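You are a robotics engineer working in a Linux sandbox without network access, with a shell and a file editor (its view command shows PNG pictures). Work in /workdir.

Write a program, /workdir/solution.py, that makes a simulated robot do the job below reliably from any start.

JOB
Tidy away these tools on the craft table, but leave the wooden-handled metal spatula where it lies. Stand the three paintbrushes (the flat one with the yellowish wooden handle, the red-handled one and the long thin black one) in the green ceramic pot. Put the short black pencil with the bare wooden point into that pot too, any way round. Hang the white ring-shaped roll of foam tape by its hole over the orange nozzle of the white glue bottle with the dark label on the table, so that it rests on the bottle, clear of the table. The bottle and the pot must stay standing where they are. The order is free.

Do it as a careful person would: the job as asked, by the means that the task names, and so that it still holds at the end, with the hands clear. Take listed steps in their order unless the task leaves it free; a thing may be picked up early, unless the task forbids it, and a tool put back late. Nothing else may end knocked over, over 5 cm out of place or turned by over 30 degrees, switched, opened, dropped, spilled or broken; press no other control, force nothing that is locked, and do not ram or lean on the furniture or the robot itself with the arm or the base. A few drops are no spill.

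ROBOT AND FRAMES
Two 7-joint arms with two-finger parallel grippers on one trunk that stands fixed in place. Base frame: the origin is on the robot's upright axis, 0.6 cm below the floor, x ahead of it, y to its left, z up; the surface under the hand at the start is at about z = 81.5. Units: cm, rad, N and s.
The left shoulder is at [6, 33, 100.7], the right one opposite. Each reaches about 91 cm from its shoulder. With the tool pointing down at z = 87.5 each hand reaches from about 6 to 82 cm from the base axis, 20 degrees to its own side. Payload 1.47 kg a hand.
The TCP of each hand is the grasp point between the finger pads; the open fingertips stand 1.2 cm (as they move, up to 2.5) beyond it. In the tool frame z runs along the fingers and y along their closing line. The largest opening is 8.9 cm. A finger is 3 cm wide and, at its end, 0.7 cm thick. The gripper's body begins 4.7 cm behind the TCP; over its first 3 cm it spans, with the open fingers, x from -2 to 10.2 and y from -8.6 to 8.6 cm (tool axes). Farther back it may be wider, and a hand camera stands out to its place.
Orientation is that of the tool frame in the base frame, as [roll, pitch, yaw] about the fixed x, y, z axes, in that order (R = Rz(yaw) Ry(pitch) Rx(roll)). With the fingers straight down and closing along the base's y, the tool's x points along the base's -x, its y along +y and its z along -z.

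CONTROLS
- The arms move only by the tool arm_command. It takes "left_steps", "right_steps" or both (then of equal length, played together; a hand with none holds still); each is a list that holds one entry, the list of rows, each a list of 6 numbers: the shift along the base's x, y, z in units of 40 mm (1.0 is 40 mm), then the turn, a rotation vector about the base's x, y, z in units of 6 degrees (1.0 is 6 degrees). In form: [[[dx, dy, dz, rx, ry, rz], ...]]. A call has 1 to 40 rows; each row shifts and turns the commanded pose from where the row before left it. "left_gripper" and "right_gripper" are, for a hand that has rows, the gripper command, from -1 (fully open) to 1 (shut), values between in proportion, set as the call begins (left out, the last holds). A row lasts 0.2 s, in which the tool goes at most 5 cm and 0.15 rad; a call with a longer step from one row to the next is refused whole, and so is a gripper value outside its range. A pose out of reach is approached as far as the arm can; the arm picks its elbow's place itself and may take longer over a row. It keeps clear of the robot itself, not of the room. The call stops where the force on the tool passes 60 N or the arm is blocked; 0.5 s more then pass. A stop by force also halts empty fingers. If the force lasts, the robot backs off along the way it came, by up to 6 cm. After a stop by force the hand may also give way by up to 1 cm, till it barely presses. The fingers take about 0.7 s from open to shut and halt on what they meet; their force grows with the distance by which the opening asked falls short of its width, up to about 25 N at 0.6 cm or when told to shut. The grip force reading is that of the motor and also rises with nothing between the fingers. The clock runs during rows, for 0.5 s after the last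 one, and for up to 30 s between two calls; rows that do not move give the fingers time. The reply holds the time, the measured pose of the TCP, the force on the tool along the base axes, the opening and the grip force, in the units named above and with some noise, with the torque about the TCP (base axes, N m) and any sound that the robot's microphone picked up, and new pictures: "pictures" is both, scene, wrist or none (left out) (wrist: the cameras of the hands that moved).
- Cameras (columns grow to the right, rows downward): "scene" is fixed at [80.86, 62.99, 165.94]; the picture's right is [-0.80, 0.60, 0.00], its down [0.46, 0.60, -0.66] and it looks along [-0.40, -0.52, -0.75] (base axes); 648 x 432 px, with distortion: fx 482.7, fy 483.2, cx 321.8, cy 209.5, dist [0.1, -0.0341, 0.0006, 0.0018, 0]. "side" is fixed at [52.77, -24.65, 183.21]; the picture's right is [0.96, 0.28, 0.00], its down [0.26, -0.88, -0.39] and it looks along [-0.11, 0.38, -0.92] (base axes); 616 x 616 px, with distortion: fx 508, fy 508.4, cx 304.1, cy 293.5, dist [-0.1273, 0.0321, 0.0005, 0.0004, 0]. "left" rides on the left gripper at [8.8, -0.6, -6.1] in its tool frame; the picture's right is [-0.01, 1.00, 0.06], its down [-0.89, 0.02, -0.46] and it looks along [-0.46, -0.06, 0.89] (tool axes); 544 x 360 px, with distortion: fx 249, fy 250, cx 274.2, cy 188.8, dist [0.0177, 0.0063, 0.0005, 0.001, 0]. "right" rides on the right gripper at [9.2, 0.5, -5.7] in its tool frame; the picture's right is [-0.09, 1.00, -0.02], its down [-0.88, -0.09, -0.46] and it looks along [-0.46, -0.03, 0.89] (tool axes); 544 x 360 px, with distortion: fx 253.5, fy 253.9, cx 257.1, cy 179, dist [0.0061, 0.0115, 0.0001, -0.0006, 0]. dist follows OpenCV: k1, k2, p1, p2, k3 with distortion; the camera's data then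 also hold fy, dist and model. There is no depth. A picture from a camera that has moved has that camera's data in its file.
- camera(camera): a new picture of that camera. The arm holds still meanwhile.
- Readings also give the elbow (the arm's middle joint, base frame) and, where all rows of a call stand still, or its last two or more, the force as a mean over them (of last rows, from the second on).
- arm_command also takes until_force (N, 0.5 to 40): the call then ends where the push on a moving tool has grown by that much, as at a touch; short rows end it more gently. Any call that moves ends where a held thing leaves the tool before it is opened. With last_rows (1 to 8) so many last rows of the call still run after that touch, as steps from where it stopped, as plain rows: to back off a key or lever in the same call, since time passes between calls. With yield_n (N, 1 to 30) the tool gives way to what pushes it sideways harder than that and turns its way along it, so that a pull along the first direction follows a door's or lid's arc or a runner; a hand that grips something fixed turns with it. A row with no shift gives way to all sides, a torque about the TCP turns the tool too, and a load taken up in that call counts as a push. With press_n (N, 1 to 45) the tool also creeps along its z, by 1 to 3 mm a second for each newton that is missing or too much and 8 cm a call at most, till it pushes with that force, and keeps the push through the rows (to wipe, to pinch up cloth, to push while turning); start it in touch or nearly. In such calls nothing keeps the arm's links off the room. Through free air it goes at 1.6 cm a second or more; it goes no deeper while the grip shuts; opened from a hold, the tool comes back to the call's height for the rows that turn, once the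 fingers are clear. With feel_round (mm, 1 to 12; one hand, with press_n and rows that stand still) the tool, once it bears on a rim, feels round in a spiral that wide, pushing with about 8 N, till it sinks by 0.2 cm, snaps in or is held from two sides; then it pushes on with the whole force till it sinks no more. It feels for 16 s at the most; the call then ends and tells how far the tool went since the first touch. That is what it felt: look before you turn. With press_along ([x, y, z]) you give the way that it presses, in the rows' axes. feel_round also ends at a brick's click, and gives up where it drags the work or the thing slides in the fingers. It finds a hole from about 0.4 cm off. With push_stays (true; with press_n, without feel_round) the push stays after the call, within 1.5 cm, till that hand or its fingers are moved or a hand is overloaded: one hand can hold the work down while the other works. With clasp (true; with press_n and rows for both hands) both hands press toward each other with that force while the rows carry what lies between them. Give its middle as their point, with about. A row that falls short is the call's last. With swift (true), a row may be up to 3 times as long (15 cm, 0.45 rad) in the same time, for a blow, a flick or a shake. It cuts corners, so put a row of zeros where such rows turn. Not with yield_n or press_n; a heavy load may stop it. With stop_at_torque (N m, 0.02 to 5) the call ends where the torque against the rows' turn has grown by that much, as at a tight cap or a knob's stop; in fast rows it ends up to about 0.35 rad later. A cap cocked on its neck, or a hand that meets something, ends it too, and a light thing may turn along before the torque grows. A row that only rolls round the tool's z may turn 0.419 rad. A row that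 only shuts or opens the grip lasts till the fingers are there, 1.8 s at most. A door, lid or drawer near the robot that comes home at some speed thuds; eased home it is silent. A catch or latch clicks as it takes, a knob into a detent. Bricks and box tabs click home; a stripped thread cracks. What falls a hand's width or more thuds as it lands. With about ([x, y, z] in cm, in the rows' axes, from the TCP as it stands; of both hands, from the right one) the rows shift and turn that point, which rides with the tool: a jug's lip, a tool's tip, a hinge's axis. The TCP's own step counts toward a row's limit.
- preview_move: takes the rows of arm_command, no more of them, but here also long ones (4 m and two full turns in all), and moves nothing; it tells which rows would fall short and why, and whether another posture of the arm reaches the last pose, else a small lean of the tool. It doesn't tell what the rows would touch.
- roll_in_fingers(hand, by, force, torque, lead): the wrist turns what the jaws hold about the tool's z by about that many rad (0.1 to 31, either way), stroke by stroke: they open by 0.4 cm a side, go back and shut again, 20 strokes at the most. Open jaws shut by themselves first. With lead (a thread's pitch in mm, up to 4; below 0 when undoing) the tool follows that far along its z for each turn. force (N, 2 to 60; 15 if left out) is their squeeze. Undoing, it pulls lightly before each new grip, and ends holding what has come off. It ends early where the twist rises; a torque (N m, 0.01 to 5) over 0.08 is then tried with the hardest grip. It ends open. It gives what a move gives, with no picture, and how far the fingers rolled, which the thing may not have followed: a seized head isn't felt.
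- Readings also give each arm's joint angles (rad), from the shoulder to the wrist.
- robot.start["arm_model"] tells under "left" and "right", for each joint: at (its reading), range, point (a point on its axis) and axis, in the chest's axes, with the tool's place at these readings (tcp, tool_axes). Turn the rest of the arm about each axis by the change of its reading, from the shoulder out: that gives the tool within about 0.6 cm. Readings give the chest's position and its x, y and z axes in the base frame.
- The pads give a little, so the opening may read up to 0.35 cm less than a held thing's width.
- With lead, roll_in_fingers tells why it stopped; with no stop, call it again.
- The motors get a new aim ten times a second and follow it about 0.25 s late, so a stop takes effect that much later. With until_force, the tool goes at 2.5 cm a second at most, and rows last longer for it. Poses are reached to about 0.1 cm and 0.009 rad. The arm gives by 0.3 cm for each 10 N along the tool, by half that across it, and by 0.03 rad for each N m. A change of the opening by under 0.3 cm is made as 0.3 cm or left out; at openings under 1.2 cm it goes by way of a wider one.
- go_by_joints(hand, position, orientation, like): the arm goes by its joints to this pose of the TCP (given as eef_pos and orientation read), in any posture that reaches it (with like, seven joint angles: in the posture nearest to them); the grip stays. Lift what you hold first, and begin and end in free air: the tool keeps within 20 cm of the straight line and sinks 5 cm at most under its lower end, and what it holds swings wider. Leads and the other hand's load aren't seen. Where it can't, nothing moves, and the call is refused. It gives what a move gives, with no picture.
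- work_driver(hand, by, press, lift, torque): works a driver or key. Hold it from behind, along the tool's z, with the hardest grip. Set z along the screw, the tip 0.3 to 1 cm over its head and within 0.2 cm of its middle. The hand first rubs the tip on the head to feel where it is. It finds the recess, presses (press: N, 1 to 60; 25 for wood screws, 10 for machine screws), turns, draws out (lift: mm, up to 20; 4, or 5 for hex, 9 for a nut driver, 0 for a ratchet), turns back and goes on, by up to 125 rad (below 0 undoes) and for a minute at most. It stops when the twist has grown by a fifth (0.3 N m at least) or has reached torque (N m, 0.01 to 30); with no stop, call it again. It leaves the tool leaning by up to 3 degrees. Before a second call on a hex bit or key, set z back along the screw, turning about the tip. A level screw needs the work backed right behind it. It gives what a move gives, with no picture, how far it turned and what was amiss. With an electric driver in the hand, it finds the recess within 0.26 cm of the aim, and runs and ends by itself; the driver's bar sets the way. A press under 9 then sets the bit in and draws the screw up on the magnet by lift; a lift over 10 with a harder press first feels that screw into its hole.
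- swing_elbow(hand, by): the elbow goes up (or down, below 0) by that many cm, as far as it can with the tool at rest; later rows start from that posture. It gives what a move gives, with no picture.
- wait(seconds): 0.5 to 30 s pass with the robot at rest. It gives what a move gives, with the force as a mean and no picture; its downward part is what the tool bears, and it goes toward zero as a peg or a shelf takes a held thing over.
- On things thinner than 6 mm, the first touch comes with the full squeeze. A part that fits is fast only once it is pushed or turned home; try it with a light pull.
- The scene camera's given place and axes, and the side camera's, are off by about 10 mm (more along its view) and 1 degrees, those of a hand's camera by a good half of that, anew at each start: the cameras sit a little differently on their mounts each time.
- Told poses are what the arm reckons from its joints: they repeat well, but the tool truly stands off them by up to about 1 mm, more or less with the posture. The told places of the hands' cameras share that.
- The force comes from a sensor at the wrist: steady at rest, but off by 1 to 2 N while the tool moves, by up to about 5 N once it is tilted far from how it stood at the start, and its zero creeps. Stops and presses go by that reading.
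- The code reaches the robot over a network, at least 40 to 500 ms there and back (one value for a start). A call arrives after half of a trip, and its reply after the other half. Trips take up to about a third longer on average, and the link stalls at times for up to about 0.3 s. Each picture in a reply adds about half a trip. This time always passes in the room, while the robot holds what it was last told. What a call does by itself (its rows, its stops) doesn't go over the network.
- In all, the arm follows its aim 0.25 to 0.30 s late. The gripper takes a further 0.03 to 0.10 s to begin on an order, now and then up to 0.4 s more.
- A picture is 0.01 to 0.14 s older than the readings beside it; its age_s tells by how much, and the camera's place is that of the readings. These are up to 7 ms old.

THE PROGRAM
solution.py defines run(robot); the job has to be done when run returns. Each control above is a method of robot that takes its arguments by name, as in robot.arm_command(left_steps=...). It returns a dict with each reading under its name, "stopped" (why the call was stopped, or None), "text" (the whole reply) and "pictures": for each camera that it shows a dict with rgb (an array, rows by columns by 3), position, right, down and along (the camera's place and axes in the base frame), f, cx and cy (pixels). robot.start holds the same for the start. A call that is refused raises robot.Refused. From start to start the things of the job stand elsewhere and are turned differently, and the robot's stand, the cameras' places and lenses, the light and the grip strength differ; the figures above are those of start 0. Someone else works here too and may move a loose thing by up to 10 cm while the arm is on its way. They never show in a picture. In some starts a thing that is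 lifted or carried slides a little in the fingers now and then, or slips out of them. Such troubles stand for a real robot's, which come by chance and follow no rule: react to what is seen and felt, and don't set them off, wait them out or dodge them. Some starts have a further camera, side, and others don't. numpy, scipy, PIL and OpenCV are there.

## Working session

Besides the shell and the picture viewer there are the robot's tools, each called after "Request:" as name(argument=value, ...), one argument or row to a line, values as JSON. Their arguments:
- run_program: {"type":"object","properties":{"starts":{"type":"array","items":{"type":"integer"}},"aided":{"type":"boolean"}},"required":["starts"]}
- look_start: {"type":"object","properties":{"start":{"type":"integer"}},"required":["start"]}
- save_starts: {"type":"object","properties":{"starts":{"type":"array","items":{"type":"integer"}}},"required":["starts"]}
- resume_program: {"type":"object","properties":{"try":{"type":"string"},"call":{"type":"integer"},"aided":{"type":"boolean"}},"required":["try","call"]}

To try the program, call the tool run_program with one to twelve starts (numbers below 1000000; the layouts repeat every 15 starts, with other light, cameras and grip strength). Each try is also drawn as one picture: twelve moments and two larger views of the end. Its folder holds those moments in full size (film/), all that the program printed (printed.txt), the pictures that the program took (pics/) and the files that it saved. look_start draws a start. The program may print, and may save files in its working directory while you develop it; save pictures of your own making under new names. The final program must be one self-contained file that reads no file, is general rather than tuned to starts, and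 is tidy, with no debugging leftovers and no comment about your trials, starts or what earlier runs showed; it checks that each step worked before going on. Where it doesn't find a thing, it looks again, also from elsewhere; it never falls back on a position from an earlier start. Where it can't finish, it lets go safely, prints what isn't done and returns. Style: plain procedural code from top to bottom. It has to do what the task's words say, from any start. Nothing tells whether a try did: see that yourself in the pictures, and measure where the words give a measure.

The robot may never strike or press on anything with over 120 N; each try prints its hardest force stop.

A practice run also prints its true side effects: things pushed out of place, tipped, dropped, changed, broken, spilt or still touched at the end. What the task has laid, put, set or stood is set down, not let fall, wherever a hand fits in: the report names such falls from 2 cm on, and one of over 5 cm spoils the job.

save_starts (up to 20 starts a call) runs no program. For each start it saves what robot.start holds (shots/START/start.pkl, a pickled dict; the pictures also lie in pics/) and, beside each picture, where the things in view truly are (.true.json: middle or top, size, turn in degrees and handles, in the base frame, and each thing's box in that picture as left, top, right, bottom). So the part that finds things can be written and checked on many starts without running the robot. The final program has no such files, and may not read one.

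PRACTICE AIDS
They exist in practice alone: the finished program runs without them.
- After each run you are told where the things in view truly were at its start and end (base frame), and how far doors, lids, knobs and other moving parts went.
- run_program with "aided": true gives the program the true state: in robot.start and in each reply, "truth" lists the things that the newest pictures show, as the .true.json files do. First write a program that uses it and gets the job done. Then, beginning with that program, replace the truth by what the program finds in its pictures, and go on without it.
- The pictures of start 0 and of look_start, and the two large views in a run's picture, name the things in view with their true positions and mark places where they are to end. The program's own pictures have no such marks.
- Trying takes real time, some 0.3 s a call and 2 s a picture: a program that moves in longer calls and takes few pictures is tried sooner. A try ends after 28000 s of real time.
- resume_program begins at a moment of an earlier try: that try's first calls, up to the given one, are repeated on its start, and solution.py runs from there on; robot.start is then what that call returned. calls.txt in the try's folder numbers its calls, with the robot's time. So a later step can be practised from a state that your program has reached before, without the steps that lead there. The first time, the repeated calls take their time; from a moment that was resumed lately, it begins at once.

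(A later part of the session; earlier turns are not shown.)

```bash
cd /workdir && cat src/50_find.py src/60_plan.py
```

```text
# ---------------------------------------------------------------- finding things
#
# Things are recognised as stripes whose tone differs from that on both their flanks.

def peaks(points, values, least, most):
    """The points at which a map of values has its highest local peaks."""
    rows, columns = np.nonzero((values == ndimage.maximum_filter(values, 7)) & (values > least))
    return points[rows, columns][np.argsort(-values[rows, columns])[:most]]


def climb(score, start, steps):
    """The nearest peak of a score."""
    simplex = np.vstack([start, start + np.diag(steps)])
    options = {"initial_simplex": simplex, "xatol": 0.005, "fatol": 1e-3}
    return minimize(lambda guess: -score(guess), start, method="Nelder-Mead", options=options).x


def likeliest(things, least):
    return max((thing for thing in things if thing.likeness > least),
               key=lambda thing: thing.likeness, default=None)


def stripes(read, middles, across, widths, tints):
    """How many times their tints stripes show against their flanks, and their likeness (0 to 1)."""
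    def both_sides(share, more):
        step = (share * widths + more)[..., None] * across
        return read(middles - step)[..., 1:], read(middles + step)[..., 1:]

    inside = sum(both_sides(0.12, 0.0) + both_sides(0.35, 0.0)) / 4
    near, far = both_sides(0.5, 0.2), both_sides(0.5, 0.6)
    left, right = (near[0] + far[0]) / 2, (near[1] + far[1]) / 2
    more_alike = np.isnan(right[..., 0]) | (np.sum((left - right) * tints, axis=-1) > 0)
    contrast = inside - np.where(more_alike[..., None], left, right)
    gain = np.sum(contrast * tints, axis=-1) / norm(tints) ** 2
    off_hue = norm(contrast - gain[..., None] * tints) / (0.3 * norm(tints) + 0.012)
    alike = np.exp(-np.log(np.maximum(gain, 1e-3)) ** 4 - off_hue ** 2)
    on_table = np.exp(-(np.fmin(*map(norm, far)) / (0.3 * norm(tints) + 0.07)) ** 4)
    return gain, UNSEEN + np.nan_to_num(on_table * (alike - UNSEEN))


def strength(gain):
    """A score that peaks where supposed stripes lie right on true ones."""
    return np.tanh(np.nan_to_num(gain, nan=0.5) / 2).mean(axis=-1)


def rod_stripes(read, kind, points, axes, across, length):
    """The stripes (rod, part, station) of supposed rods, with one more part beyond each end."""
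    parts = RODS[kind].parts
    first, beyond = parts[0][0], 1.8 / length
    parts = [(first - beyond, first, *parts[0][2:]), *parts, (1.0, 1.0 + beyond, *parts[-1][2:])]
    starts, ends, widths, tints = map(np.float32, zip(*parts))
    along = length * np.linspace(starts, ends, 13)[1::2].T
    return stripes(read, points[:, None, None] + along[..., None] * axes[:, None, None],
                   across[:, None, None], widths[:, None], tints[:, None])


def brush_solids(job):
    """Convex outlines of the brushes in the pot."""
    return [np.vstack([brush.point + along * brush.axis + 1.5 * circle(8) for along in (0, brush.length + 1)])
            for brush in standing_brushes(job)]


def upright_solids(job):
    """Convex outlines of the pot, of what stands in it and of the bottle."""
    deep, tall = job.pot.top[2] - job.table, job.bottle.top[2] - job.table
    shapes = [(job.pot.top, [(0.0, job.pot.radius + 0.2), (deep, job.pot.radius)]),
              (job.bottle.top, [(0.0, 0.05 * tall), (0.4 * tall, 0.2 * tall), (tall, 0.15 * tall)])]
    return brush_solids(job) + [np.vstack([top - below * UP + radius * circle(16) for below, radius in rims])
                                for top, rims in shapes]


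def table_map(job, views, low, high, height=0.42):
    """What lies on the table, as seen from straight above."""
    step = 0.15
    points = level_grid(low, high, step, job.table + height)
    sums = tone_sums((without(view, upright_solids(job)) for view in views), points)
    return Record(points=points, step=step, tones=np.nan_to_num(mean_tones(sums)),
                  read=lambda at: mean_tones(look_up(sums, (at - points[0, 0])[..., 1::-1] / step)))


def rod_candidates(job, chart, kind, expected):
    """Try where the rod is expected, and each yellowish spot as its bristles or point."""
    model, height = RODS[kind], chart.points[0, 0, 2]
    length = model.length * (job.pot.top[2] - job.table)

    def supposed(guesses):
        axes = heading(guesses[:, 2] / length)
        points = np.insert(guesses[:, :2], 2, height, axis=1) - axes * length / 2
        return rod_stripes(chart.read, kind, points, axes, np.cross(UP, axes), length)

    def likeness(guesses):
        gain, alike = (np.nan_to_num(values, nan=1.0).mean(axis=2) for values in supposed(guesses))
        even = np.clip(gain[:, 1:-1].min(axis=1) / np.maximum(0.55 * gain.max(axis=1), 0.1), 0.7, 1)
        too_long = np.maximum(alike[:, 0], alike[:, -1])
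        return np.prod(alike[:, 1:-1], axis=1) ** (1 / len(model.parts)) * even * (1 - 0.6 * too_long ** 2)

    def fit(guess):
        parts = strength(supposed(guess[None])[0][0])
        return parts[1:-1].sum() - 0.7 * (parts[0] + parts[-1])

    disc = cv2.getStructuringElement(cv2.MORPH_ELLIPSE, (23, 23))
    spots = cv2.GaussianBlur(cv2.morphologyEx(chart.tones[..., 2], cv2.MORPH_TOPHAT, disc), (0, 0), 2.5)
    angles, tried = np.arange(-PI, PI, 0.5 / length), []
    for spot in peaks(chart.points, spots, 0.05, 600):
        guesses = spot + (0.5 - model.spot) * length * heading(angles)
        guesses[:, 2] = angles * length
        scores = likeness(guesses)
        tried.append((scores.max(), *guesses[scores.argmax()]))
    if expected:
        tried.append((1.0, *outline(expected).mean(axis=0)[:2], bearing(expected.axis) * length))
    for _, *guess in sorted(tried)[-8:]:
        guess = climb(fit, np.array(guess), [0.3, 0.3, 0.5])
        axis = heading(guess[2] / length)
        middle = np.append(guess[:2], job.table + model.width / 2)
        yield Record(kind=kind, point=middle - axis * length / 2, axis=axis, length=length,
                     width=model.width, likeness=likeness(guess[None])[0])


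def whiteness(tones):
    return np.clip(tones[..., 0], -0.1, 0.8) + 5 * (0.12 - np.minimum(norm(tones[..., 1:] - WHITE), 0.15))


def ring_candidates(job, chart):
    """Try each place with a white wall round a darker middle as the ring."""
    height, radius = chart.points[0, 0, 2], RING_SIZE * (job.bottle.top[2] - job.table)
    apart = norm(np.dstack(np.mgrid[-35:36, -35:36])) * chart.step / radius
    wall, hole = (apart > RING_HOLE) & (apart < 1), apart < RING_HOLE
    ringed = cv2.filter2D(whiteness(chart.tones), -1, wall / wall.sum() - hole / hole.sum())

    def white_at(guess, shares):
        rounds = guess[2] * np.array(shares)[:, None, None] * circle(60)
        return whiteness(chart.read(np.append(guess[:2], height) + rounds)).mean(axis=0)

    def fit(guess):
        return np.nan_to_num(white_at(guess, [0.71, 0.76, 0.81, 0.89, 0.94, 0.99])
                             - white_at(guess, [0.56, 0.61, 0.66, 1.04, 1.09, 1.14]), nan=0.6).mean()

    for spot in peaks(chart.points, ringed, 0.3, 10):
        guess = climb(fit, np.append(spot[:2], radius), [0.2] * 3)
        lighter = white_at(guess, [0.83]) - np.fmax(white_at(guess, [0.4]), white_at(guess, [1.25]))
        if abs(guess[2] / radius - 1) < 0.12:
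            yield Record(kind="ring", point=np.append(guess[:2], job.table), axis=UP, radius=guess[2],
                         likeness=np.nan_to_num(np.clip(lighter / 0.7, 0, 1), nan=UNSEEN).mean())


def find_lying(job, chart, kind, least, expected=None):
    """The likeliest sighting of a thing on the table; less evidence will do where it is expected."""
    def is_another(thing):
        return any(np.median(distance_from(other, outline(thing))) < 0.2 for other in job.lying.values())

    things = list(ring_candidates(job, chart) if kind == "ring" else rod_candidates(job, chart, kind, expected))
    for thing in things:
        if expected and displacement(thing, expected) < 1.0:
            thing.likeness += 0.25
    return likeliest(itertools.filterfalse(is_another, things), least)


def fit_pot(job, views, spot, sizes):
    """The light rim round a green inside, near a spot."""
    read = reader_of(views)

    def rim(guesses):
        inside, top, outside = (read(guesses[:, None, :3] + share * guesses[:, None, 3:] * circle(32))
                                for share in (0.76, 0.935, 1.13))
        lighter = np.tanh(3 * (top[..., 0] - np.maximum(inside[..., 0], outside[..., 0])))
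        green = np.exp(-(norm(inside[..., 1:] - GREEN) / 0.15) ** 4)
        return np.nan_to_num(green * (0.2 + 0.8 * lighter)).mean(axis=1)

    x, y, deep = np.meshgrid(np.arange(-3, 3.1, 0.3), np.arange(-3, 3.1, 0.3), sizes)
    guesses = np.stack([spot[0] + x, spot[1] + y, job.table + deep, POT_SIZE * deep], -1).reshape(-1, 4)
    guess = climb(lambda guess: rim(guess[None])[0], guesses[rim(guesses).argmax()], [0.1] * 4)
    return Record(top=guess[:3], radius=guess[3], inner=0.87 * guess[3], likeness=rim(guess[None])[0])


def find_pot(job, views):
    points = level_grid(*WORKSPACE, 0.5, job.table + 9.5)
    green = np.float32(norm(reader_of(views)(points)[..., 1:] - GREEN) < 0.12)
    spots = peaks(points, cv2.GaussianBlur(green, (0, 0), 4), 0.2, 4)
    return likeliest([fit_pot(job, views, spot, np.arange(8.0, 11.6, 0.35)) for spot in spots], 0.45)


def yellowness(views, points):
    """How yellow points look in at least four fifths of the views that see them."""
    yellow = np.sort([mean_tones(tone_sums([view], points))[..., 2] for view in views], axis=0)
    count = np.isfinite(yellow).sum(axis=0)
    return np.where(count >= 3, np.take_along_axis(yellow, count[None] // 5, axis=0)[0], 0.0)


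def find_bottle(job, views):
    """The bottle's cap and nozzle are where, high over the table, the views agree on orange."""
    points = np.array([level_grid(*WORKSPACE, 0.7, job.table + up) for up in np.arange(11, 17.5, 0.8)])
    yellow = ndimage.uniform_filter(yellowness(views, points), 2)
    spot = points[np.unravel_index(yellow.argmax(), yellow.shape)]
    points = spot + np.moveaxis(np.mgrid[-2.5:2.5:0.125, -2.5:2.5:0.125, -4:6:0.125], 0, -1)
    cap = points[yellowness(views, points) > 0.45]
    if not 6.0 < len(cap) * 0.125 ** 3 < 70.0:
        return None
    middle = cap.mean(axis=0)
    return Record(top=np.append(middle[:2], job.table + (middle[2] - job.table) / CAP_LEVEL))


def change_along(rod, before, after):
    """Over how many cm of a lying rod's line two views differ, where the second is steep enough."""
    line = rod.point + 0.1 * UP + np.arange(-6.0, rod.length + 6.0, 0.25)[:, None] * rod.axis
    old, new = (stripes(reader_of([view]), line, np.cross(UP, rod.axis), np.array(rod.width),
                        np.array(BLACK))[0] for view in (before, after))
    changed = np.abs(np.log(np.maximum(new, 0.3) / np.maximum(old, 0.3))) > 0.85
    steep = unit(after.place - line)[:, 2] > 0.48
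    return 0.25 * ndimage.binary_opening(changed & steep, np.ones(4)).sum()


def ring_shows(view, middle, radius, play):
    """The share of a level ring that shows white, at the best place within some play."""
    middles = middle + play * level_grid((-1.0, -1.0), (1.1, 1.1), 0.25, 0.0).reshape(-1, 1, 3)
    wall, outside = (whiteness(reader_of([view])(middles + share * radius * circle(48)))
                     for share in (0.84, 1.35))
    seen = np.maximum(np.isfinite(wall).sum(axis=1), 20)
    return np.max(np.sum((wall > 0.3) & ~(outside > wall), axis=1) / seen)


def find_standing(job, views, rod):
    """The likeliest way in which a rod leans in the pot."""
    pot, parts = job.pot, RODS[rod.kind].parts
    along = rod.length * np.concatenate([np.linspace(*part[:2], 13)[1::2] for part in parts])
    widths, tints = (np.repeat([part[column] for part in parts], 6, axis=0) for column in (2, 3))
    lean_height = min(pot.top[2], job.table + 0.75 * rod.length)

    def supposed(guesses):
        feet = np.insert(guesses[:, :2], 2, job.table + 0.6, axis=1)
        return feet, unit(np.insert(guesses[:, 2:], 2, lean_height, axis=1) - feet)

    def unlike(tones):
        off_tint = norm(tones[..., 1:] - 1.35 * tints)
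        return np.where((tints == BLACK).all(axis=1), 0.3 * off_tint + 0.15 * tones[..., 0], off_tint)

    def likeness(guesses):
        feet, axes = supposed(guesses)
        line, shown = feet[:, None] + along[:, None] * axes[:, None], []
        for view in views:
            across = unit(np.cross(axes[:, None], line - view.place))
            left, *inside, right = (unlike(reader_of([view])(line + step[:, None] * across))
                                    for step in (-widths / 2 - 0.3, -widths / 4, widths / 4, widths / 2 + 0.3))
            shown.append(np.tanh((np.fmin(left, right) - sum(inside) / 2) / norm(tints)))
        return np.nan_to_num(shown)[..., 6:].mean(axis=(0, 2))

    wall = (pot.inner - rod.width / 2) * circle(72)[:, :2]
    guesses = np.tile(pot.top[:2], 2) + [[*(foot * share), *top] for foot in wall[::3] for top in wall
                                         for share in (0.4, 0.95) if foot @ top < 0]
    guess = climb(lambda guess: likeness(guess[None])[0], guesses[likeness(guesses).argmax()], [0.2] * 4)
    (foot,), (axis,) = supposed(guess[None])
    return altered(rod, point=foot, axis=axis, likeness=likeness(guess[None])[0])


def map_clutter(job, chart):
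    """Maps of the distances from the table's edge, from its covered and from its bulky patches."""
    points = level_grid(*WORKSPACE, 0.5, job.table)
    tones = cv2.medianBlur(np.nan_to_num(chart.read(points), nan=1.0), 3)
    bare = (norm(tones[..., 1:]) < 0.1) & (tones[..., 0] < 0.7)
    patches = ndimage.label(ndimage.binary_opening(bare, iterations=3))[0]
    largest = patches == np.bincount(patches.ravel())[1:].argmax() + 1
    top = cv2.fillConvexPoly(np.zeros(bare.shape, np.uint8), cv2.convexHull(cv2.findNonZero(np.uint8(largest))), 1)
    edge = ndimage.distance_transform_edt(top) / 2
    covered = ndimage.binary_opening(~bare & (edge > 2.0), np.ones((2, 2)))
    for thing in job.lying.values():
        covered &= distance_from(thing, points) > 1.5
    for upright in (job.pot, job.bottle):
        covered &= norm((points - upright.top)[..., :2]) > 6.0
    bulky = ndimage.binary_opening(covered, np.ones((6, 6)))
    return Record(edge=edge, covered=ndimage.distance_transform_edt(~covered) / 2,
                  bulky=ndimage.distance_transform_edt(~bulky) / 2)


# ---------------------------------------------------------------- planning
#
# Here a thing also has two openings: loose, to go round it, and tight, to hold it.

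def grasp_pose(job, thing, spot, pitch, yaw):
    """Fingertips on the table, with the low part of the pads at the spot."""
    end = finger_end(thing.tight)
    pose = pose_for(spot, pitch, yaw, [np.clip(3.5 * pitch, -1.15, 1.15), 0.0, end - 0.3])
    pose[2] = job.table + end * np.cos(pitch) + (FINGER_HALF_WIDTH - 0.1) * abs(np.sin(pitch))
    return pose


def outside_grasps(job, ring):
    """Grasps (cost, pose) across the whole ring."""
    return [(abs(pitch) * 2, grasp_pose(job, ring, ring.point, pitch, yaw))
            for yaw in np.arange(16) * PI / 8 for pitch in (0.0, -0.25, 0.25)]


def wall_grasps(job, ring):
    """Grasps on the wall of the ring, leaning so as to leave room for the nozzle."""
    wall = ring.radius * (1 + RING_HOLE) / 2 - 0.15
    return [(5.0, grasp_pose(job, ring, ring.point + wall * heading(yaw + side * PI / 2), CAMERA_DOWN, yaw))
            for yaw in np.arange(12) * PI / 6 for side in (-1, 1)]


def rod_grasps(job, rod, places):
    """Grasps across a rod, at the given distances from its lower end."""
    return [(abs(pitch) * 2 + (side < 0) * 0.5,
             grasp_pose(job, rod, rod.point + place * rod.axis, pitch, bearing(side * rod.axis)))
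            for place in places for side in (1, -1) for pitch in (0.0, 0.25, -0.25, -0.5, -0.75)]


def doubt(job, grasp, opening):
    """A cost for a grasp that puts a finger on something else, or is like one tried in vain."""
    tips = [(x, side * (opening / 2 + 0.7), finger_end(opening)) for x in (-1.5, 0, 1.5) for side in (-1, 1)]
    cost = 10 * np.clip(0.5 - bare_margin(job, in_base(grasp, np.array(tips))).min(), 0, 0.6)
    return cost + sum(1.0 + 2.0 * (norm(wrap(grasp[3:] - tried[3:])) < 0.2)
                      for tried in job.tried_grasps if norm(grasp[:3] - tried[:3]) < 1.5)


def way_up(job, hand, grasp):
    """From a grasp over the hovering pose to a high one from which the camera looks down."""
    hover = shifted(grasp, HOVER * UP)
    high = aloft(job, hand, hover)
    return [grasp, hover, high, drawn_in(job.arms[hand], pose_for(high[:3], min(high[4], -0.2), high[5]))]


def approaches(job, grasps, opening):
    """The ways in which a hand can come down to the grasps, the easiest first."""
    found = []
    balls = hand_balls(opening)
    swivels = np.array([0.0, -0.5, 0.5])
    for hand in SIDE:
        ways = np.repeat([way_up(job, hand, grasp) for _, grasp in grasps], len(swivels), axis=0)
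        swivel = np.tile(swivels, len(grasps))
        joints = posture(job.arms[hand], ways[:, 0], swivel)
        low, at_hover = rehearse(job, hand, joints, ways[:, :2], balls)
        low = np.maximum(low, strain(job, hand, joints, ways[:, 0], balls))
        high, at_top = rehearse(job, hand, at_hover, ways[:, 1:], balls)
        costs = (np.maximum(low, high) + np.abs(swivel)).reshape(len(grasps), -1)
        for number, (cost, grasp) in enumerate(grasps):
            row = number * len(swivels) + costs[number].argmin()
            found.append(Record(cost=cost + costs[number].min() + doubt(job, grasp, opening), hand=hand,
                                grasp=grasp, hover=ways[row, 1], high=ways[row, 2], top=ways[row, 3],
                                hover_joints=at_hover[row], top_joints=at_top[row]))
    return sorted((one for one in found if np.isfinite(one.cost)), key=lambda one: one.cost)


def pot_ending(job, rod, toward, tilt, lane):
    """An ending (cost, over, down, away) that stands a held rod in the pot, leaning off the hand."""
    pot, side, balls = job.pot, np.sign(rod.axis[0]), hand_balls(rod.loose)
    pitch = wrap(side * tilt - PI / 2 - np.arctan2(rod.axis[2], rod.axis[0]))
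    yaw = toward + (side < 0) * PI
    aside = lane * pot.inner * heading(toward + PI / 2)
    back = np.sqrt((pot.inner - 1.0) ** 2 - aside @ aside) * heading(toward)
    mouth, foot = pot.top + 0.7 * aside + 2.5 * UP, np.append(pot.top[:2], job.table + 0.8) + aside - back
    down = pose_for(foot, pitch, yaw, rod.point)
    lifts = np.arange(0.0, 8.0, 0.2)
    centres = in_base(down, balls[:, :3]) + lifts[:, None, None] * UP
    short = max(lifts[(pot_distance(pot, centres) - balls[:, 3]).min(axis=1) < 0.3], default=-0.2) + 0.2
    down = shifted(down, short * UP)
    standing = as_placed(down, rod)
    swept = np.vstack([outline(standing), np.linspace(mouth, foot, 20)])
    cost = 0.5 * abs(toward) + (2 * short if short < 1.3 else np.inf)
    cost += sum(3 * max(1.0 - distance_from(other, swept).min(), 0) for other in standing_brushes(job))
    cost += 0.5 * max(2.5 - (room_around(job, centres[::10], "pot") - balls[:, 3]).min(), 0)
    if rod.kind != "pencil":
        under_head = np.append(pot.top[:2], job.table) + 7.0 * heading(toward)
        cost += sum(0.4 * max(10 - distance_from(other, under_head), 0) for other in job.lying.values())
    return cost, pose_for(mouth, pitch, yaw, rod.point), down, drawn_back(down)


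def pot_endings(job, rod):
    """For each direction and tilt, the best ending of those through different lanes of the pot."""
    tilts, lanes = ([0.3, 0.45], [0.0]) if rod.kind == "pencil" else ([0.17, 0.33], [-0.4, 0.4, 0.0])
    endings = [min((pot_ending(job, rod, toward, tilt, lane) for lane in lanes), key=lambda ending: ending[0])
               for toward in np.radians(np.arange(-140, 141, 20)) for tilt in tilts]
    return [ending for ending in endings if np.isfinite(ending[0])]


def bottle_endings(job, ring):
    """Endings that thread the held ring over the nozzle, as far down as the hand has room."""
    top = job.bottle.top
    depth = min(0.39 * (top[2] - job.table), ring.point[2] + 4.5)
    pitch = wrap(-PI / 2 - np.arctan2(ring.axis[2], ring.axis[0]))
    free_middle = ring.point + [0.0, np.clip(ring.point[1], -0.8, 0.8), 0.0]
    endings = []
    for yaw in np.arange(12) * PI / 6:
        down = pose_for(top - depth * UP, pitch, yaw, free_middle)
        endings.append((0.0, pose_for(top + 2.0 * UP, pitch, yaw, free_middle),
                        down, drawn_back(down)))
    return endings


def table_endings(job, rod):
    """Endings that lay a held rod on a roomy part of the table, to be taken anew."""
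    side = np.sign(rod.axis[0])
    pitch = -np.arctan2(side * rod.axis[2], side * rod.axis[0])
    x, y, toward = np.mgrid[40:65:2.0, -34:35:2.0, -PI / 2:PI / 2 + 0.1:PI / 4].reshape(3, -1)
    middles = np.stack([x, y, np.full_like(x, job.table + rod.width / 2)], axis=1)
    points = middles[:, None] + np.linspace(-0.5, 0.5, 9)[:, None] * rod.length * heading(toward)[:, None]
    margin = np.min([bare_margin(job, points), room_around(job, points),
                     map_distance(job.maps.edge, points) - 2.0], axis=(0, 2))
    headroom = room_around(job, middles + 14 * UP)
    costs = np.maximum(6 - margin, 0) + 0.7 * np.maximum(14 - headroom, 0)
    costs += 0.03 * norm(middles - job.pot.top) + 0.3 * np.abs(toward) + 100 * (margin < 2.5)
    endings = []
    while len(endings) < 12 and costs.min() < 100:
        best = costs.argmin()
        down = pose_for(points[best, 0] - 0.3 * UP, pitch, toward[best] + (side < 0) * PI, rod.point)
        endings.append((costs[best], shifted(down, HOVER * UP), down, shifted(down, HOVER * UP)))
        costs[(norm(middles - middles[best]) < 7) & (np.abs(toward - toward[best]) < 1)] = 100
    return endings


def easiest_way(job, hand, joints, start, held, endings, target):
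    """The easiest way from a start to one of the endings: its cost and its waypoints."""
    arm = job.arms[hand]
    ways, costs = [], []
    for lift in (0.0, 7.0, 14.0, 22.0):
        raised = drawn_in(arm, shifted(start, lift * UP)) if lift else start
        for cost, *last in endings:
            turn = wrap(last[0][5] - start[5])
            above = max(min(raised[2] + 4, job.table + 36) - last[0][2], 0.0) if lift else 0.0
            last = np.array([shifted(last[0], above * UP)] + last)
            for turned in (turn, turn - np.copysign(2 * PI, turn)):
                if abs(turned) < 5.5:
                    last[:, 5] = start[5] + turned
                    ways.append(np.vstack([start, raised, last]))
                    costs.append(cost + 0.08 * lift + 0.3 * abs(turned))
    if not ways:
        return np.inf, None
    ways, balls = np.array(ways), hand_balls(held.loose)
    load = np.vstack([balls, np.insert(outline(held), 3, 0.7, axis=1)])
    free, joints = rehearse(job, hand, joints, ways[:, :4], load)
    costs = np.array(costs) + free
    fine = np.isfinite(costs)
    if fine.any():
        leaving = [[*way[3:], aloft(job, hand, way[5])] for way in ways[fine]]
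        costs[fine] += rehearse(job, hand, joints[fine], leaving, balls, ignore=target)[0]
    return costs.min(), ways[costs.argmin()]


def best_plan(job, thing, grasps, target):
    """The easiest grasp together with a way to the target, or None."""
    endings = {"pot": pot_endings, "bottle": bottle_endings, "table": table_endings}[target]
    best = None
    for rank, plan in enumerate(approaches(job, grasps, thing.loose)):
        if best and plan.cost + 1.5 + 0.1 * rank > best.total:
            break
        plan.held, plan.target = as_held(plan.grasp, thing), target
        cost, way = easiest_way(job, plan.hand, plan.hover_joints, plan.hover, plan.held,
                                endings(job, plan.held), target)
        plan.total = plan.cost + cost
        if plan.total < (best.total if best else np.inf):
            best = plan
            *plan.way, plan.down, plan.away = np.insert(way, 2, (way[1] + way[2]) / 2, axis=0)
    return best


def ring_plan(job, ring):
    """A plan that holds the soft ring lightly: from outside where the fingers fit, else by its wall."""
    size, wall = 2 * ring.radius, ring.radius * (1 - RING_HOLE)
    whole = altered(ring, loose=min(size + 1.0, FULL_OPENING), tight=size - 1.1)
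    by_wall = altered(ring, loose=wall + 1.5, tight=wall + 0.05)
    plans = [size < FULL_OPENING - 0.25 and best_plan(job, whole, outside_grasps(job, whole), "bottle"),
             best_plan(job, by_wall, wall_grasps(job, by_wall), "bottle")]
    return min(filter(None, plans), key=lambda plan: plan.total, default=None)


def pot_plan(job, rod):
    deep = job.pot.top[2] - job.table
    places = [rod.length - 0.6] if rod.kind == "pencil" else [deep + 1.3, deep + 2.5, deep + 0.2]
    return best_plan(job, rod, rod_grasps(job, rod, places), "pot")


def rod_plan(job, rod):
    """A plan that puts a rod into the pot, or else one that lays it where that is easier."""
    rod = altered(rod, loose=rod.width + 1.1, tight=0.0)
    direct = pot_plan(job, rod)
    if direct and direct.total < 7.0 and direct.cost < 3.0:
        return direct
    grasps = [(cost + 2 * abs(share - 0.55), pose) for share in (0.06, 0.2, 0.4, 0.6, 0.78)
              for cost, pose in rod_grasps(job, rod, [max(share * rod.length, 2.5 * (rod.kind == "pencil"))])]
    detour = best_plan(job, rod, grasps, "table")
    then = detour and pot_plan(job, as_placed(detour.down, detour.held))
    return detour if then and (not direct or detour.total / 2 + then.total + 1.5 < direct.total) else direct
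```

Request:
run_program(
  starts=[140,141,142,143,144,145,146,147,148,149,150,151],
)

```text
start 140: the program ran to its end; ended at 437 s after 230 calls; force stops 0; side effects: none; picture: runs/021_start140/film.png
truly, at the start (base frame, cm): paste spatula middle [84.6, 5.2, 80.7], turned -149.0 degrees; flat paintbrush middle [57.9, -19.6, 80.4], turned -109.0 degrees; brush pot middle [57.0, -5.0, 84.9], turned 170.0 degrees; soft dusting brush middle [71.9, -23.9, 80.5], turned -67.0 degrees; fine paintbrush middle [82.4, 11.1, 80.3], turned 20.0 degrees; black pencil middle [41.9, -18.4, 80.3], turned 106.0 degrees; foam tape roll middle [50.4, 3.1, 80.4], turned 92.0 degrees; glue bottle middle [53.7, 14.0, 88.3], turned -162.0 degrees
truly, at the end (base frame, cm): paste spatula middle [84.6, 5.2, 80.7], turned -149.0 degrees; flat paintbrush middle [59.2, -4.3, 89.1], turned 6.0 degrees; brush pot middle [57.0, -5.0, 84.9], turned 170.0 degrees; soft dusting brush middle [58.7, -5.5, 88.3], turned 2.0 degrees; fine paintbrush middle [58.8, -3.4, 88.7], turned 8.0 degrees; black pencil middle [57.3, -5.1, 84.5], turned 173.0 degrees; foam tape roll middle [53.7, 14.0, 90.7], turned 99.0 degrees; glue bottle middle [53.7, 14.0, 88.3], turned -162.0 degrees
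All is put away.

start 141: the program ran to its end; ended at 410 s after 231 calls; force stops 0; side effects: none; picture: runs/021_start141/film.png
truly, at the start (base frame, cm): paste spatula middle [73.2, 10.5, 74.1], turned -146.0 degrees; flat paintbrush middle [62.6, -20.0, 73.8], turned -96.0 degrees; brush pot middle [48.0, -15.3, 77.9], turned 118.0 degrees; soft dusting brush middle [35.6, -16.3, 73.9], turned 60.0 degrees; fine paintbrush middle [70.8, 15.8, 73.7], turned 23.0 degrees; black pencil middle [52.3, 7.0, 73.7], turned 72.0 degrees; foam tape roll middle [40.1, 7.2, 73.8], turned 90.0 degrees; glue bottle middle [48.7, 20.7, 81.2], turned -167.0 degrees
truly, at the end (base frame, cm): paste spatula middle [73.2, 10.5, 74.1], turned -146.0 degrees; flat paintbrush middle [50.3, -14.7, 82.0], turned -20.0 degrees; brush pot middle [48.0, -15.3, 77.9], turned 118.0 degrees; soft dusting brush middle [49.6, -15.5, 81.0], turned -17.0 degrees; fine paintbrush middle [49.4, -16.6, 81.7], turned -2.0 degrees; black pencil middle [48.9, -15.9, 77.9], turned 141.0 degrees; foam tape roll middle [48.6, 20.6, 83.4], turned 93.0 degrees; glue bottle middle [48.7, 20.7, 81.2], turned -167.0 degrees
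All is put away.

start 142: the program ran to its end; ended at 431 s after 211 calls; force stops 0; side effects: none; picture: runs/021_start142/film.png
truly, at the start (base frame, cm): paste spatula middle [76.1, 9.2, 74.8], turned -147.0 degrees; flat paintbrush middle [64.1, -20.0, 74.5], turned -87.0 degrees; brush pot middle [57.0, -1.9, 78.6], turned -90.0 degrees; soft dusting brush middle [48.4, -11.8, 74.6], turned 82.0 degrees; fine paintbrush middle [73.8, 14.6, 74.4], turned 23.0 degrees; black pencil middle [41.4, -13.4, 74.4], turned 62.0 degrees; foam tape roll middle [48.1, 7.8, 74.5], turned 164.0 degrees; glue bottle middle [49.5, 15.4, 82.1], turned 19.0 degrees; small sorting dish middle [68.7, -6.8, 75.3], turned -74.0 degrees; sponge middle [76.2, -24.7, 75.6]
truly, at the end (base frame, cm): paste spatula middle [76.1, 9.2, 74.8], turned -147.0 degrees; flat paintbrush middle [59.0, -2.0, 82.6], turned 16.0 degrees; brush pot middle [57.0, -1.9, 78.6], turned -90.0 degrees; soft dusting brush middle [58.3, -1.1, 81.8], turned 19.0 degrees; fine paintbrush middle [58.0, -0.3, 82.4], turned 18.0 degrees; black pencil middle [57.8, -1.6, 78.1], turned 102.0 degrees; foam tape roll middle [49.5, 15.3, 84.4], turned 159.0 degrees; glue bottle middle [49.5, 15.4, 82.1], turned 19.0 degrees
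All is put away.

start 143: the program ran to its end; ended at 437 s after 227 calls; force stops 0; side effects: none; picture: runs/021_start143/film.png
truly, at the start (base frame, cm): paste spatula middle [77.7, 8.6, 82.5], turned -146.0 degrees; flat paintbrush middle [65.1, -23.9, 82.3], turned -79.0 degrees; brush pot middle [53.9, -0.8, 86.8], turned 55.0 degrees; soft dusting brush middle [37.3, -27.2, 82.4], turned 54.0 degrees; fine paintbrush middle [75.0, 14.5, 82.1], turned 24.0 degrees; black pencil middle [48.4, -19.8, 82.2], turned -36.0 degrees; foam tape roll middle [40.3, 4.5, 82.3], turned 74.0 degrees; glue bottle middle [59.6, 23.0, 90.6], turned -143.0 degrees; paper hat cutout middle [62.3, 54.6, 81.9], turned 156.0 degrees; plywood sledge shape middle [70.1, 60.5, 82.1], turned 71.0 degrees; paper poinsettia middle [70.4, 60.8, 81.8], turned 64.0 degrees; paper poinsettia middle [72.1, 62.4, 81.9], turned -13.0 degrees; paper baubles cutout middle [71.8, 56.8, 81.9], turned -130.0 degrees; fox card middle [63.0, 44.2, 81.9], turned -71.0 degrees; frosted paper sprig middle [69.5, 50.9, 81.8], turned 46.0 degrees; paper poinsettia middle [73.7, 60.2, 81.9], turned 0.0 degrees
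truly, at the end (base frame, cm): paste spatula middle [77.7, 8.6, 82.5], turned -146.0 degrees; flat paintbrush middle [56.2, -0.9, 91.0], turned 2.0 degrees; brush pot middle [53.9, -0.8, 86.8], turned 55.0 degrees; soft dusting brush middle [55.5, 0.4, 90.3], turned 6.0 degrees; fine paintbrush middle [55.9, -1.9, 90.5], turned -2.0 degrees; black pencil middle [54.3, -1.3, 86.1], turned -125.0 degrees; foam tape roll middle [59.7, 23.0, 93.1], turned 72.0 degrees; glue bottle middle [59.6, 23.0, 90.6], turned -143.0 degrees
All is put away.

start 144: the program ran to its end; ended at 429 s after 208 calls; force stops 0; side effects: none; picture: runs/021_start144/film.png
truly, at the start (base frame, cm): paste spatula middle [76.6, 2.9, 81.1], turned -152.0 degrees; flat paintbrush middle [61.6, -23.5, 80.7], turned -101.0 degrees; brush pot middle [58.9, 6.9, 85.2], turned 152.0 degrees; soft dusting brush middle [31.0, -33.5, 80.8], turned 54.0 degrees; fine paintbrush middle [74.5, 8.9, 80.6], turned 17.0 degrees; black pencil middle [36.6, 0.0, 80.6], turned 156.0 degrees; foam tape roll middle [42.0, 13.4, 80.7], turned -74.0 degrees; glue bottle middle [53.3, 15.3, 88.6], turned -31.0 degrees; clear wrapper middle [68.4, 11.0, 80.8], its own corners [[64.9, 11.8, 80.3], [65.8, 9.0, 80.5], [71.5, 11.4, 80.5], [71.4, 12.7, 80.3]], 77% lying open
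truly, at the end (base frame, cm): paste spatula middle [76.6, 2.9, 81.1], turned -152.0 degrees; flat paintbrush middle [60.2, 8.7, 89.3], turned 55.0 degrees; brush pot middle [58.9, 6.9, 85.2], turned 152.0 degrees; soft dusting brush middle [60.7, 7.5, 88.6], turned 53.0 degrees; fine paintbrush middle [59.2, 9.0, 88.8], turned 60.0 degrees; black pencil middle [58.4, 7.4, 84.5], turned -145.0 degrees; foam tape roll middle [53.3, 15.1, 91.0], turned -24.0 degrees; glue bottle middle [53.3, 15.3, 88.6], turned -31.0 degrees
All is put away.

start 145: the program ran to its end; ended at 537 s after 251 calls; force stops 0; side effects: none; picture: runs/021_start145/film.png
truly, at the start (base frame, cm): paste spatula middle [76.0, 9.5, 73.7], turned -146.0 degrees; flat paintbrush middle [46.9, -21.3, 73.5], turned -156.0 degrees; brush pot middle [54.8, -1.6, 77.5], turned 25.0 degrees; soft dusting brush middle [64.6, -18.9, 73.5], turned 117.0 degrees; fine paintbrush middle [73.5, 14.9, 73.3], turned 24.0 degrees; black pencil middle [40.3, -10.5, 73.4], turned 35.0 degrees; foam tape roll middle [41.1, 1.7, 73.4], turned -82.0 degrees; glue bottle middle [58.5, 18.4, 81.2], turned 178.0 degrees
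truly, at the end (base frame, cm): paste spatula middle [76.0, 9.5, 73.7], turned -146.0 degrees; flat paintbrush middle [55.4, -0.2, 81.8], turned 105.0 degrees; brush pot middle [55.0, -1.6, 77.5], turned 26.0 degrees; soft dusting brush middle [54.5, 0.1, 80.7], turned 72.0 degrees; fine paintbrush middle [57.2, -2.5, 81.3], turned 7.0 degrees; black pencil middle [55.4, -0.6, 77.0], turned 150.0 degrees; foam tape roll middle [58.5, 18.4, 83.5], turned -82.0 degrees; glue bottle middle [58.5, 18.4, 81.2], turned 178.0 degrees
All is put away.

start 146: the program ran to its end; ended at 465 s after 232 calls; force stops 0; side effects: none; picture: runs/021_start146/film.png
truly, at the start (base frame, cm): paste spatula middle [79.2, 1.7, 83.6], turned -151.0 degrees; flat paintbrush middle [63.2, -29.3, 83.3], turned -96.0 degrees; brush pot middle [43.8, -2.3, 87.9], turned -18.0 degrees; soft dusting brush middle [52.8, -25.9, 83.4], turned 34.0 degrees; fine paintbrush middle [77.0, 7.8, 83.2], turned 18.0 degrees; black pencil middle [40.2, -24.2, 83.2], turned 77.0 degrees; foam tape roll middle [52.2, 11.3, 83.3], turned 49.0 degrees; glue bottle middle [58.0, 21.8, 91.8], turned 123.0 degrees
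truly, at the end (base frame, cm): paste spatula middle [79.2, 1.7, 83.6], turned -151.0 degrees; flat paintbrush middle [45.1, -4.3, 92.3], turned -35.0 degrees; brush pot middle [43.8, -2.3, 87.9], turned -18.0 degrees; soft dusting brush middle [44.8, -0.8, 91.4], turned 73.0 degrees; fine paintbrush middle [44.4, -4.8, 92.0], turned -35.0 degrees; black pencil middle [43.8, -1.4, 87.2], turned 170.0 degrees; foam tape roll middle [57.9, 21.8, 94.3], turned 54.0 degrees; glue bottle middle [58.0, 21.8, 91.8], turned 123.0 degrees
All is put away.

start 147: the program ran to its end; ended at 449 s after 212 calls; force stops 0; side effects: none; picture: runs/021_start147/film.png
truly, at the start (base frame, cm): paste spatula middle [77.7, 4.6, 74.8], turned -153.0 degrees; flat paintbrush middle [61.9, -23.8, 74.6], turned -95.0 degrees; brush pot middle [44.1, -4.3, 78.6], turned 97.0 degrees; soft dusting brush middle [40.7, -18.5, 74.6], turned 6.0 degrees; fine paintbrush middle [75.9, 10.2, 74.4], turned 17.0 degrees; black pencil middle [40.6, -30.5, 74.5], turned -32.0 degrees; foam tape roll middle [56.3, 1.2, 74.5], turned -102.0 degrees; glue bottle middle [62.7, 19.6, 81.9], turned 74.0 degrees
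truly, at the end (base frame, cm): paste spatula middle [77.7, 4.6, 74.8], turned -153.0 degrees; flat paintbrush middle [46.1, -3.2, 82.6], turned -4.0 degrees; brush pot middle [44.2, -4.3, 78.6], turned 97.0 degrees; soft dusting brush middle [45.7, -4.5, 81.7], turned -2.0 degrees; fine paintbrush middle [45.8, -5.6, 82.0], turned -8.0 degrees; black pencil middle [44.2, -4.0, 77.9], turned 167.0 degrees; foam tape roll middle [62.8, 19.6, 84.2], turned -98.0 degrees; glue bottle middle [62.7, 19.6, 81.9], turned 74.0 degrees
All is put away.

start 148: the program ran to its end; ended at 615 s after 311 calls; force stops 0; side effects: none; picture: runs/021_start148/film.png
truly, at the start (base frame, cm): paste spatula middle [77.4, 4.2, 74.6], turned -150.0 degrees; flat paintbrush middle [66.2, -22.8, 74.3], turned -76.0 degrees; brush pot middle [38.5, -4.0, 78.4], turned 168.0 degrees; soft dusting brush middle [51.0, -21.5, 74.4], turned -39.0 degrees; fine paintbrush middle [75.3, 9.6, 74.2], turned 20.0 degrees; black pencil middle [47.1, -2.4, 74.2], turned -19.0 degrees; foam tape roll middle [49.8, 16.0, 74.3], turned 31.0 degrees; glue bottle middle [54.7, 34.9, 82.1], turned 180.0 degrees; clear wrapper middle [69.4, 11.8, 74.4], its own corners [[66.6, 13.4, 73.9], [66.6, 10.6, 73.9], [72.2, 11.8, 73.9], [72.6, 12.3, 74.2]], 69% lying open
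truly, at the end (base frame, cm): paste spatula middle [77.4, 4.2, 74.6], turned -150.0 degrees; flat paintbrush middle [38.6, -2.1, 82.7], turned -70.0 degrees; brush pot middle [38.7, -0.9, 78.4], turned 169.0 degrees; soft dusting brush middle [39.5, -2.3, 81.6], turned -33.0 degrees; fine paintbrush middle [38.1, -0.9, 82.4], turned -147.0 degrees; black pencil middle [38.8, -1.0, 77.7], turned -83.0 degrees; foam tape roll middle [54.8, 34.9, 84.4], turned 31.0 degrees; glue bottle middle [54.7, 34.9, 82.1], turned 180.0 degrees
All is put away.

start 149: the program ran to its end; ended at 438 s after 210 calls; force stops 0; side effects: none; picture: runs/021_start149/film.png
truly, at the start (base frame, cm): paste spatula middle [71.3, 11.8, 73.3], turned -144.0 degrees; flat paintbrush middle [61.0, -17.7, 73.1], turned -87.0 degrees; brush pot middle [50.0, -2.2, 77.0], turned 103.0 degrees; soft dusting brush middle [47.1, -26.8, 73.2], turned 139.0 degrees; fine paintbrush middle [68.8, 16.9, 72.9], turned 25.0 degrees; black pencil middle [51.7, -16.1, 73.0], turned -18.0 degrees; foam tape roll middle [44.9, 12.3, 73.0], turned 108.0 degrees; glue bottle middle [55.0, 18.7, 80.5], turned 59.0 degrees; paper hat cutout middle [60.0, 61.9, 72.7], turned 74.0 degrees; greeting card middle [59.9, 79.5, 72.7], turned -82.0 degrees; plywood sledge shape middle [63.6, 57.7, 72.9], turned 72.0 degrees; paper poinsettia middle [63.9, 58.0, 72.7], turned 65.0 degrees; paper poinsettia middle [65.4, 59.4, 72.7], turned -12.0 degrees; paper baubles cutout middle [65.1, 54.5, 72.8], turned -129.0 degrees; paper poinsettia middle [66.8, 57.5, 72.7], turned 1.0 degrees; fox card middle [56.0, 45.5, 72.7], turned 133.0 degrees
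truly, at the end (base frame, cm): paste spatula middle [71.3, 11.8, 73.3], turned -144.0 degrees; flat paintbrush middle [52.0, -2.2, 80.7], turned 0.0 degrees; brush pot middle [50.0, -2.2, 77.0], turned 103.0 degrees; soft dusting brush middle [51.4, -3.2, 80.2], turned -1.0 degrees; fine paintbrush middle [51.7, -1.5, 80.5], turned 0.0 degrees; black pencil middle [50.4, -1.4, 77.0], turned -99.0 degrees; foam tape roll middle [55.1, 18.6, 82.7], turned 140.0 degrees; glue bottle middle [55.0, 18.7, 80.5], turned 59.0 degrees; fox card middle [56.0, 45.5, 72.7], turned 133.0 degrees
All is put away.

start 150: the program ran to its end; ended at 401 s after 212 calls; force stops 0; side effects: none; picture: runs/021_start150/film.png
truly, at the start (base frame, cm): paste spatula middle [74.7, 19.0, 82.3], turned -140.0 degrees; flat paintbrush middle [38.5, -9.3, 81.9], turned 84.0 degrees; brush pot middle [57.5, -11.4, 86.4], turned 96.0 degrees; soft dusting brush middle [67.4, -13.7, 82.0], turned 102.0 degrees; fine paintbrush middle [71.4, 24.5, 81.8], turned 30.0 degrees; black pencil middle [54.6, 9.5, 81.8], turned -113.0 degrees; foam tape roll middle [47.6, 17.5, 81.9], turned 48.0 degrees; glue bottle middle [49.9, 43.0, 90.0], turned -149.0 degrees; clear wrapper middle [64.1, 26.0, 81.8], its own corners [[60.6, 26.9, 81.6], [61.4, 23.8, 82.0], [67.7, 25.1, 81.6], [66.8, 28.5, 81.5]], 100% lying open
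truly, at the end (base frame, cm): paste spatula middle [74.7, 19.0, 82.3], turned -140.0 degrees; flat paintbrush middle [59.4, -9.9, 90.7], turned 65.0 degrees; brush pot middle [57.5, -11.4, 86.4], turned 96.0 degrees; soft dusting brush middle [58.0, -9.9, 89.8], turned 71.0 degrees; fine paintbrush middle [59.0, -13.3, 90.3], turned -12.0 degrees; black pencil middle [57.3, -10.8, 85.7], turned -175.0 degrees; foam tape roll middle [50.0, 42.9, 92.4], turned 50.0 degrees; glue bottle middle [49.9, 43.0, 90.0], turned -149.0 degrees; paper hat cutout middle [53.4, 64.0, 81.6], turned 142.0 degrees; fox card middle [57.3, 60.2, 81.5], turned -34.0 degrees
All is put away.

start 151: the program ran to its end; ended at 527 s after 229 calls; force stops 0; side effects: none; picture: runs/021_start151/film.png
truly, at the start (base frame, cm): paste spatula middle [79.8, -0.8, 84.9], turned -153.0 degrees; flat paintbrush middle [38.5, -24.8, 84.6], turned 79.0 degrees; brush pot middle [38.9, 4.4, 89.2], turned 42.0 degrees; soft dusting brush middle [64.4, -32.8, 84.7], turned 87.0 degrees; fine paintbrush middle [77.9, 5.5, 84.5], turned 16.0 degrees; black pencil middle [61.9, -7.9, 84.5], turned 96.0 degrees; foam tape roll middle [53.0, -2.6, 84.6], turned 151.0 degrees; glue bottle middle [62.1, 10.0, 93.4], turned -74.0 degrees
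truly, at the end (base frame, cm): paste spatula middle [79.8, -0.8, 84.9], turned -153.0 degrees; flat paintbrush middle [39.5, 6.7, 93.6], turned 56.0 degrees; brush pot middle [38.9, 4.4, 89.2], turned 42.0 degrees; soft dusting brush middle [39.7, 5.4, 93.2], turned 91.0 degrees; fine paintbrush middle [36.9, 5.6, 93.2], turned 117.0 degrees; black pencil middle [38.6, 5.2, 88.6], turned -167.0 degrees; foam tape roll middle [62.0, 9.9, 96.0], turned 158.0 degrees; glue bottle middle [62.1, 10.0, 93.4], turned -74.0 degrees
All is put away.
```

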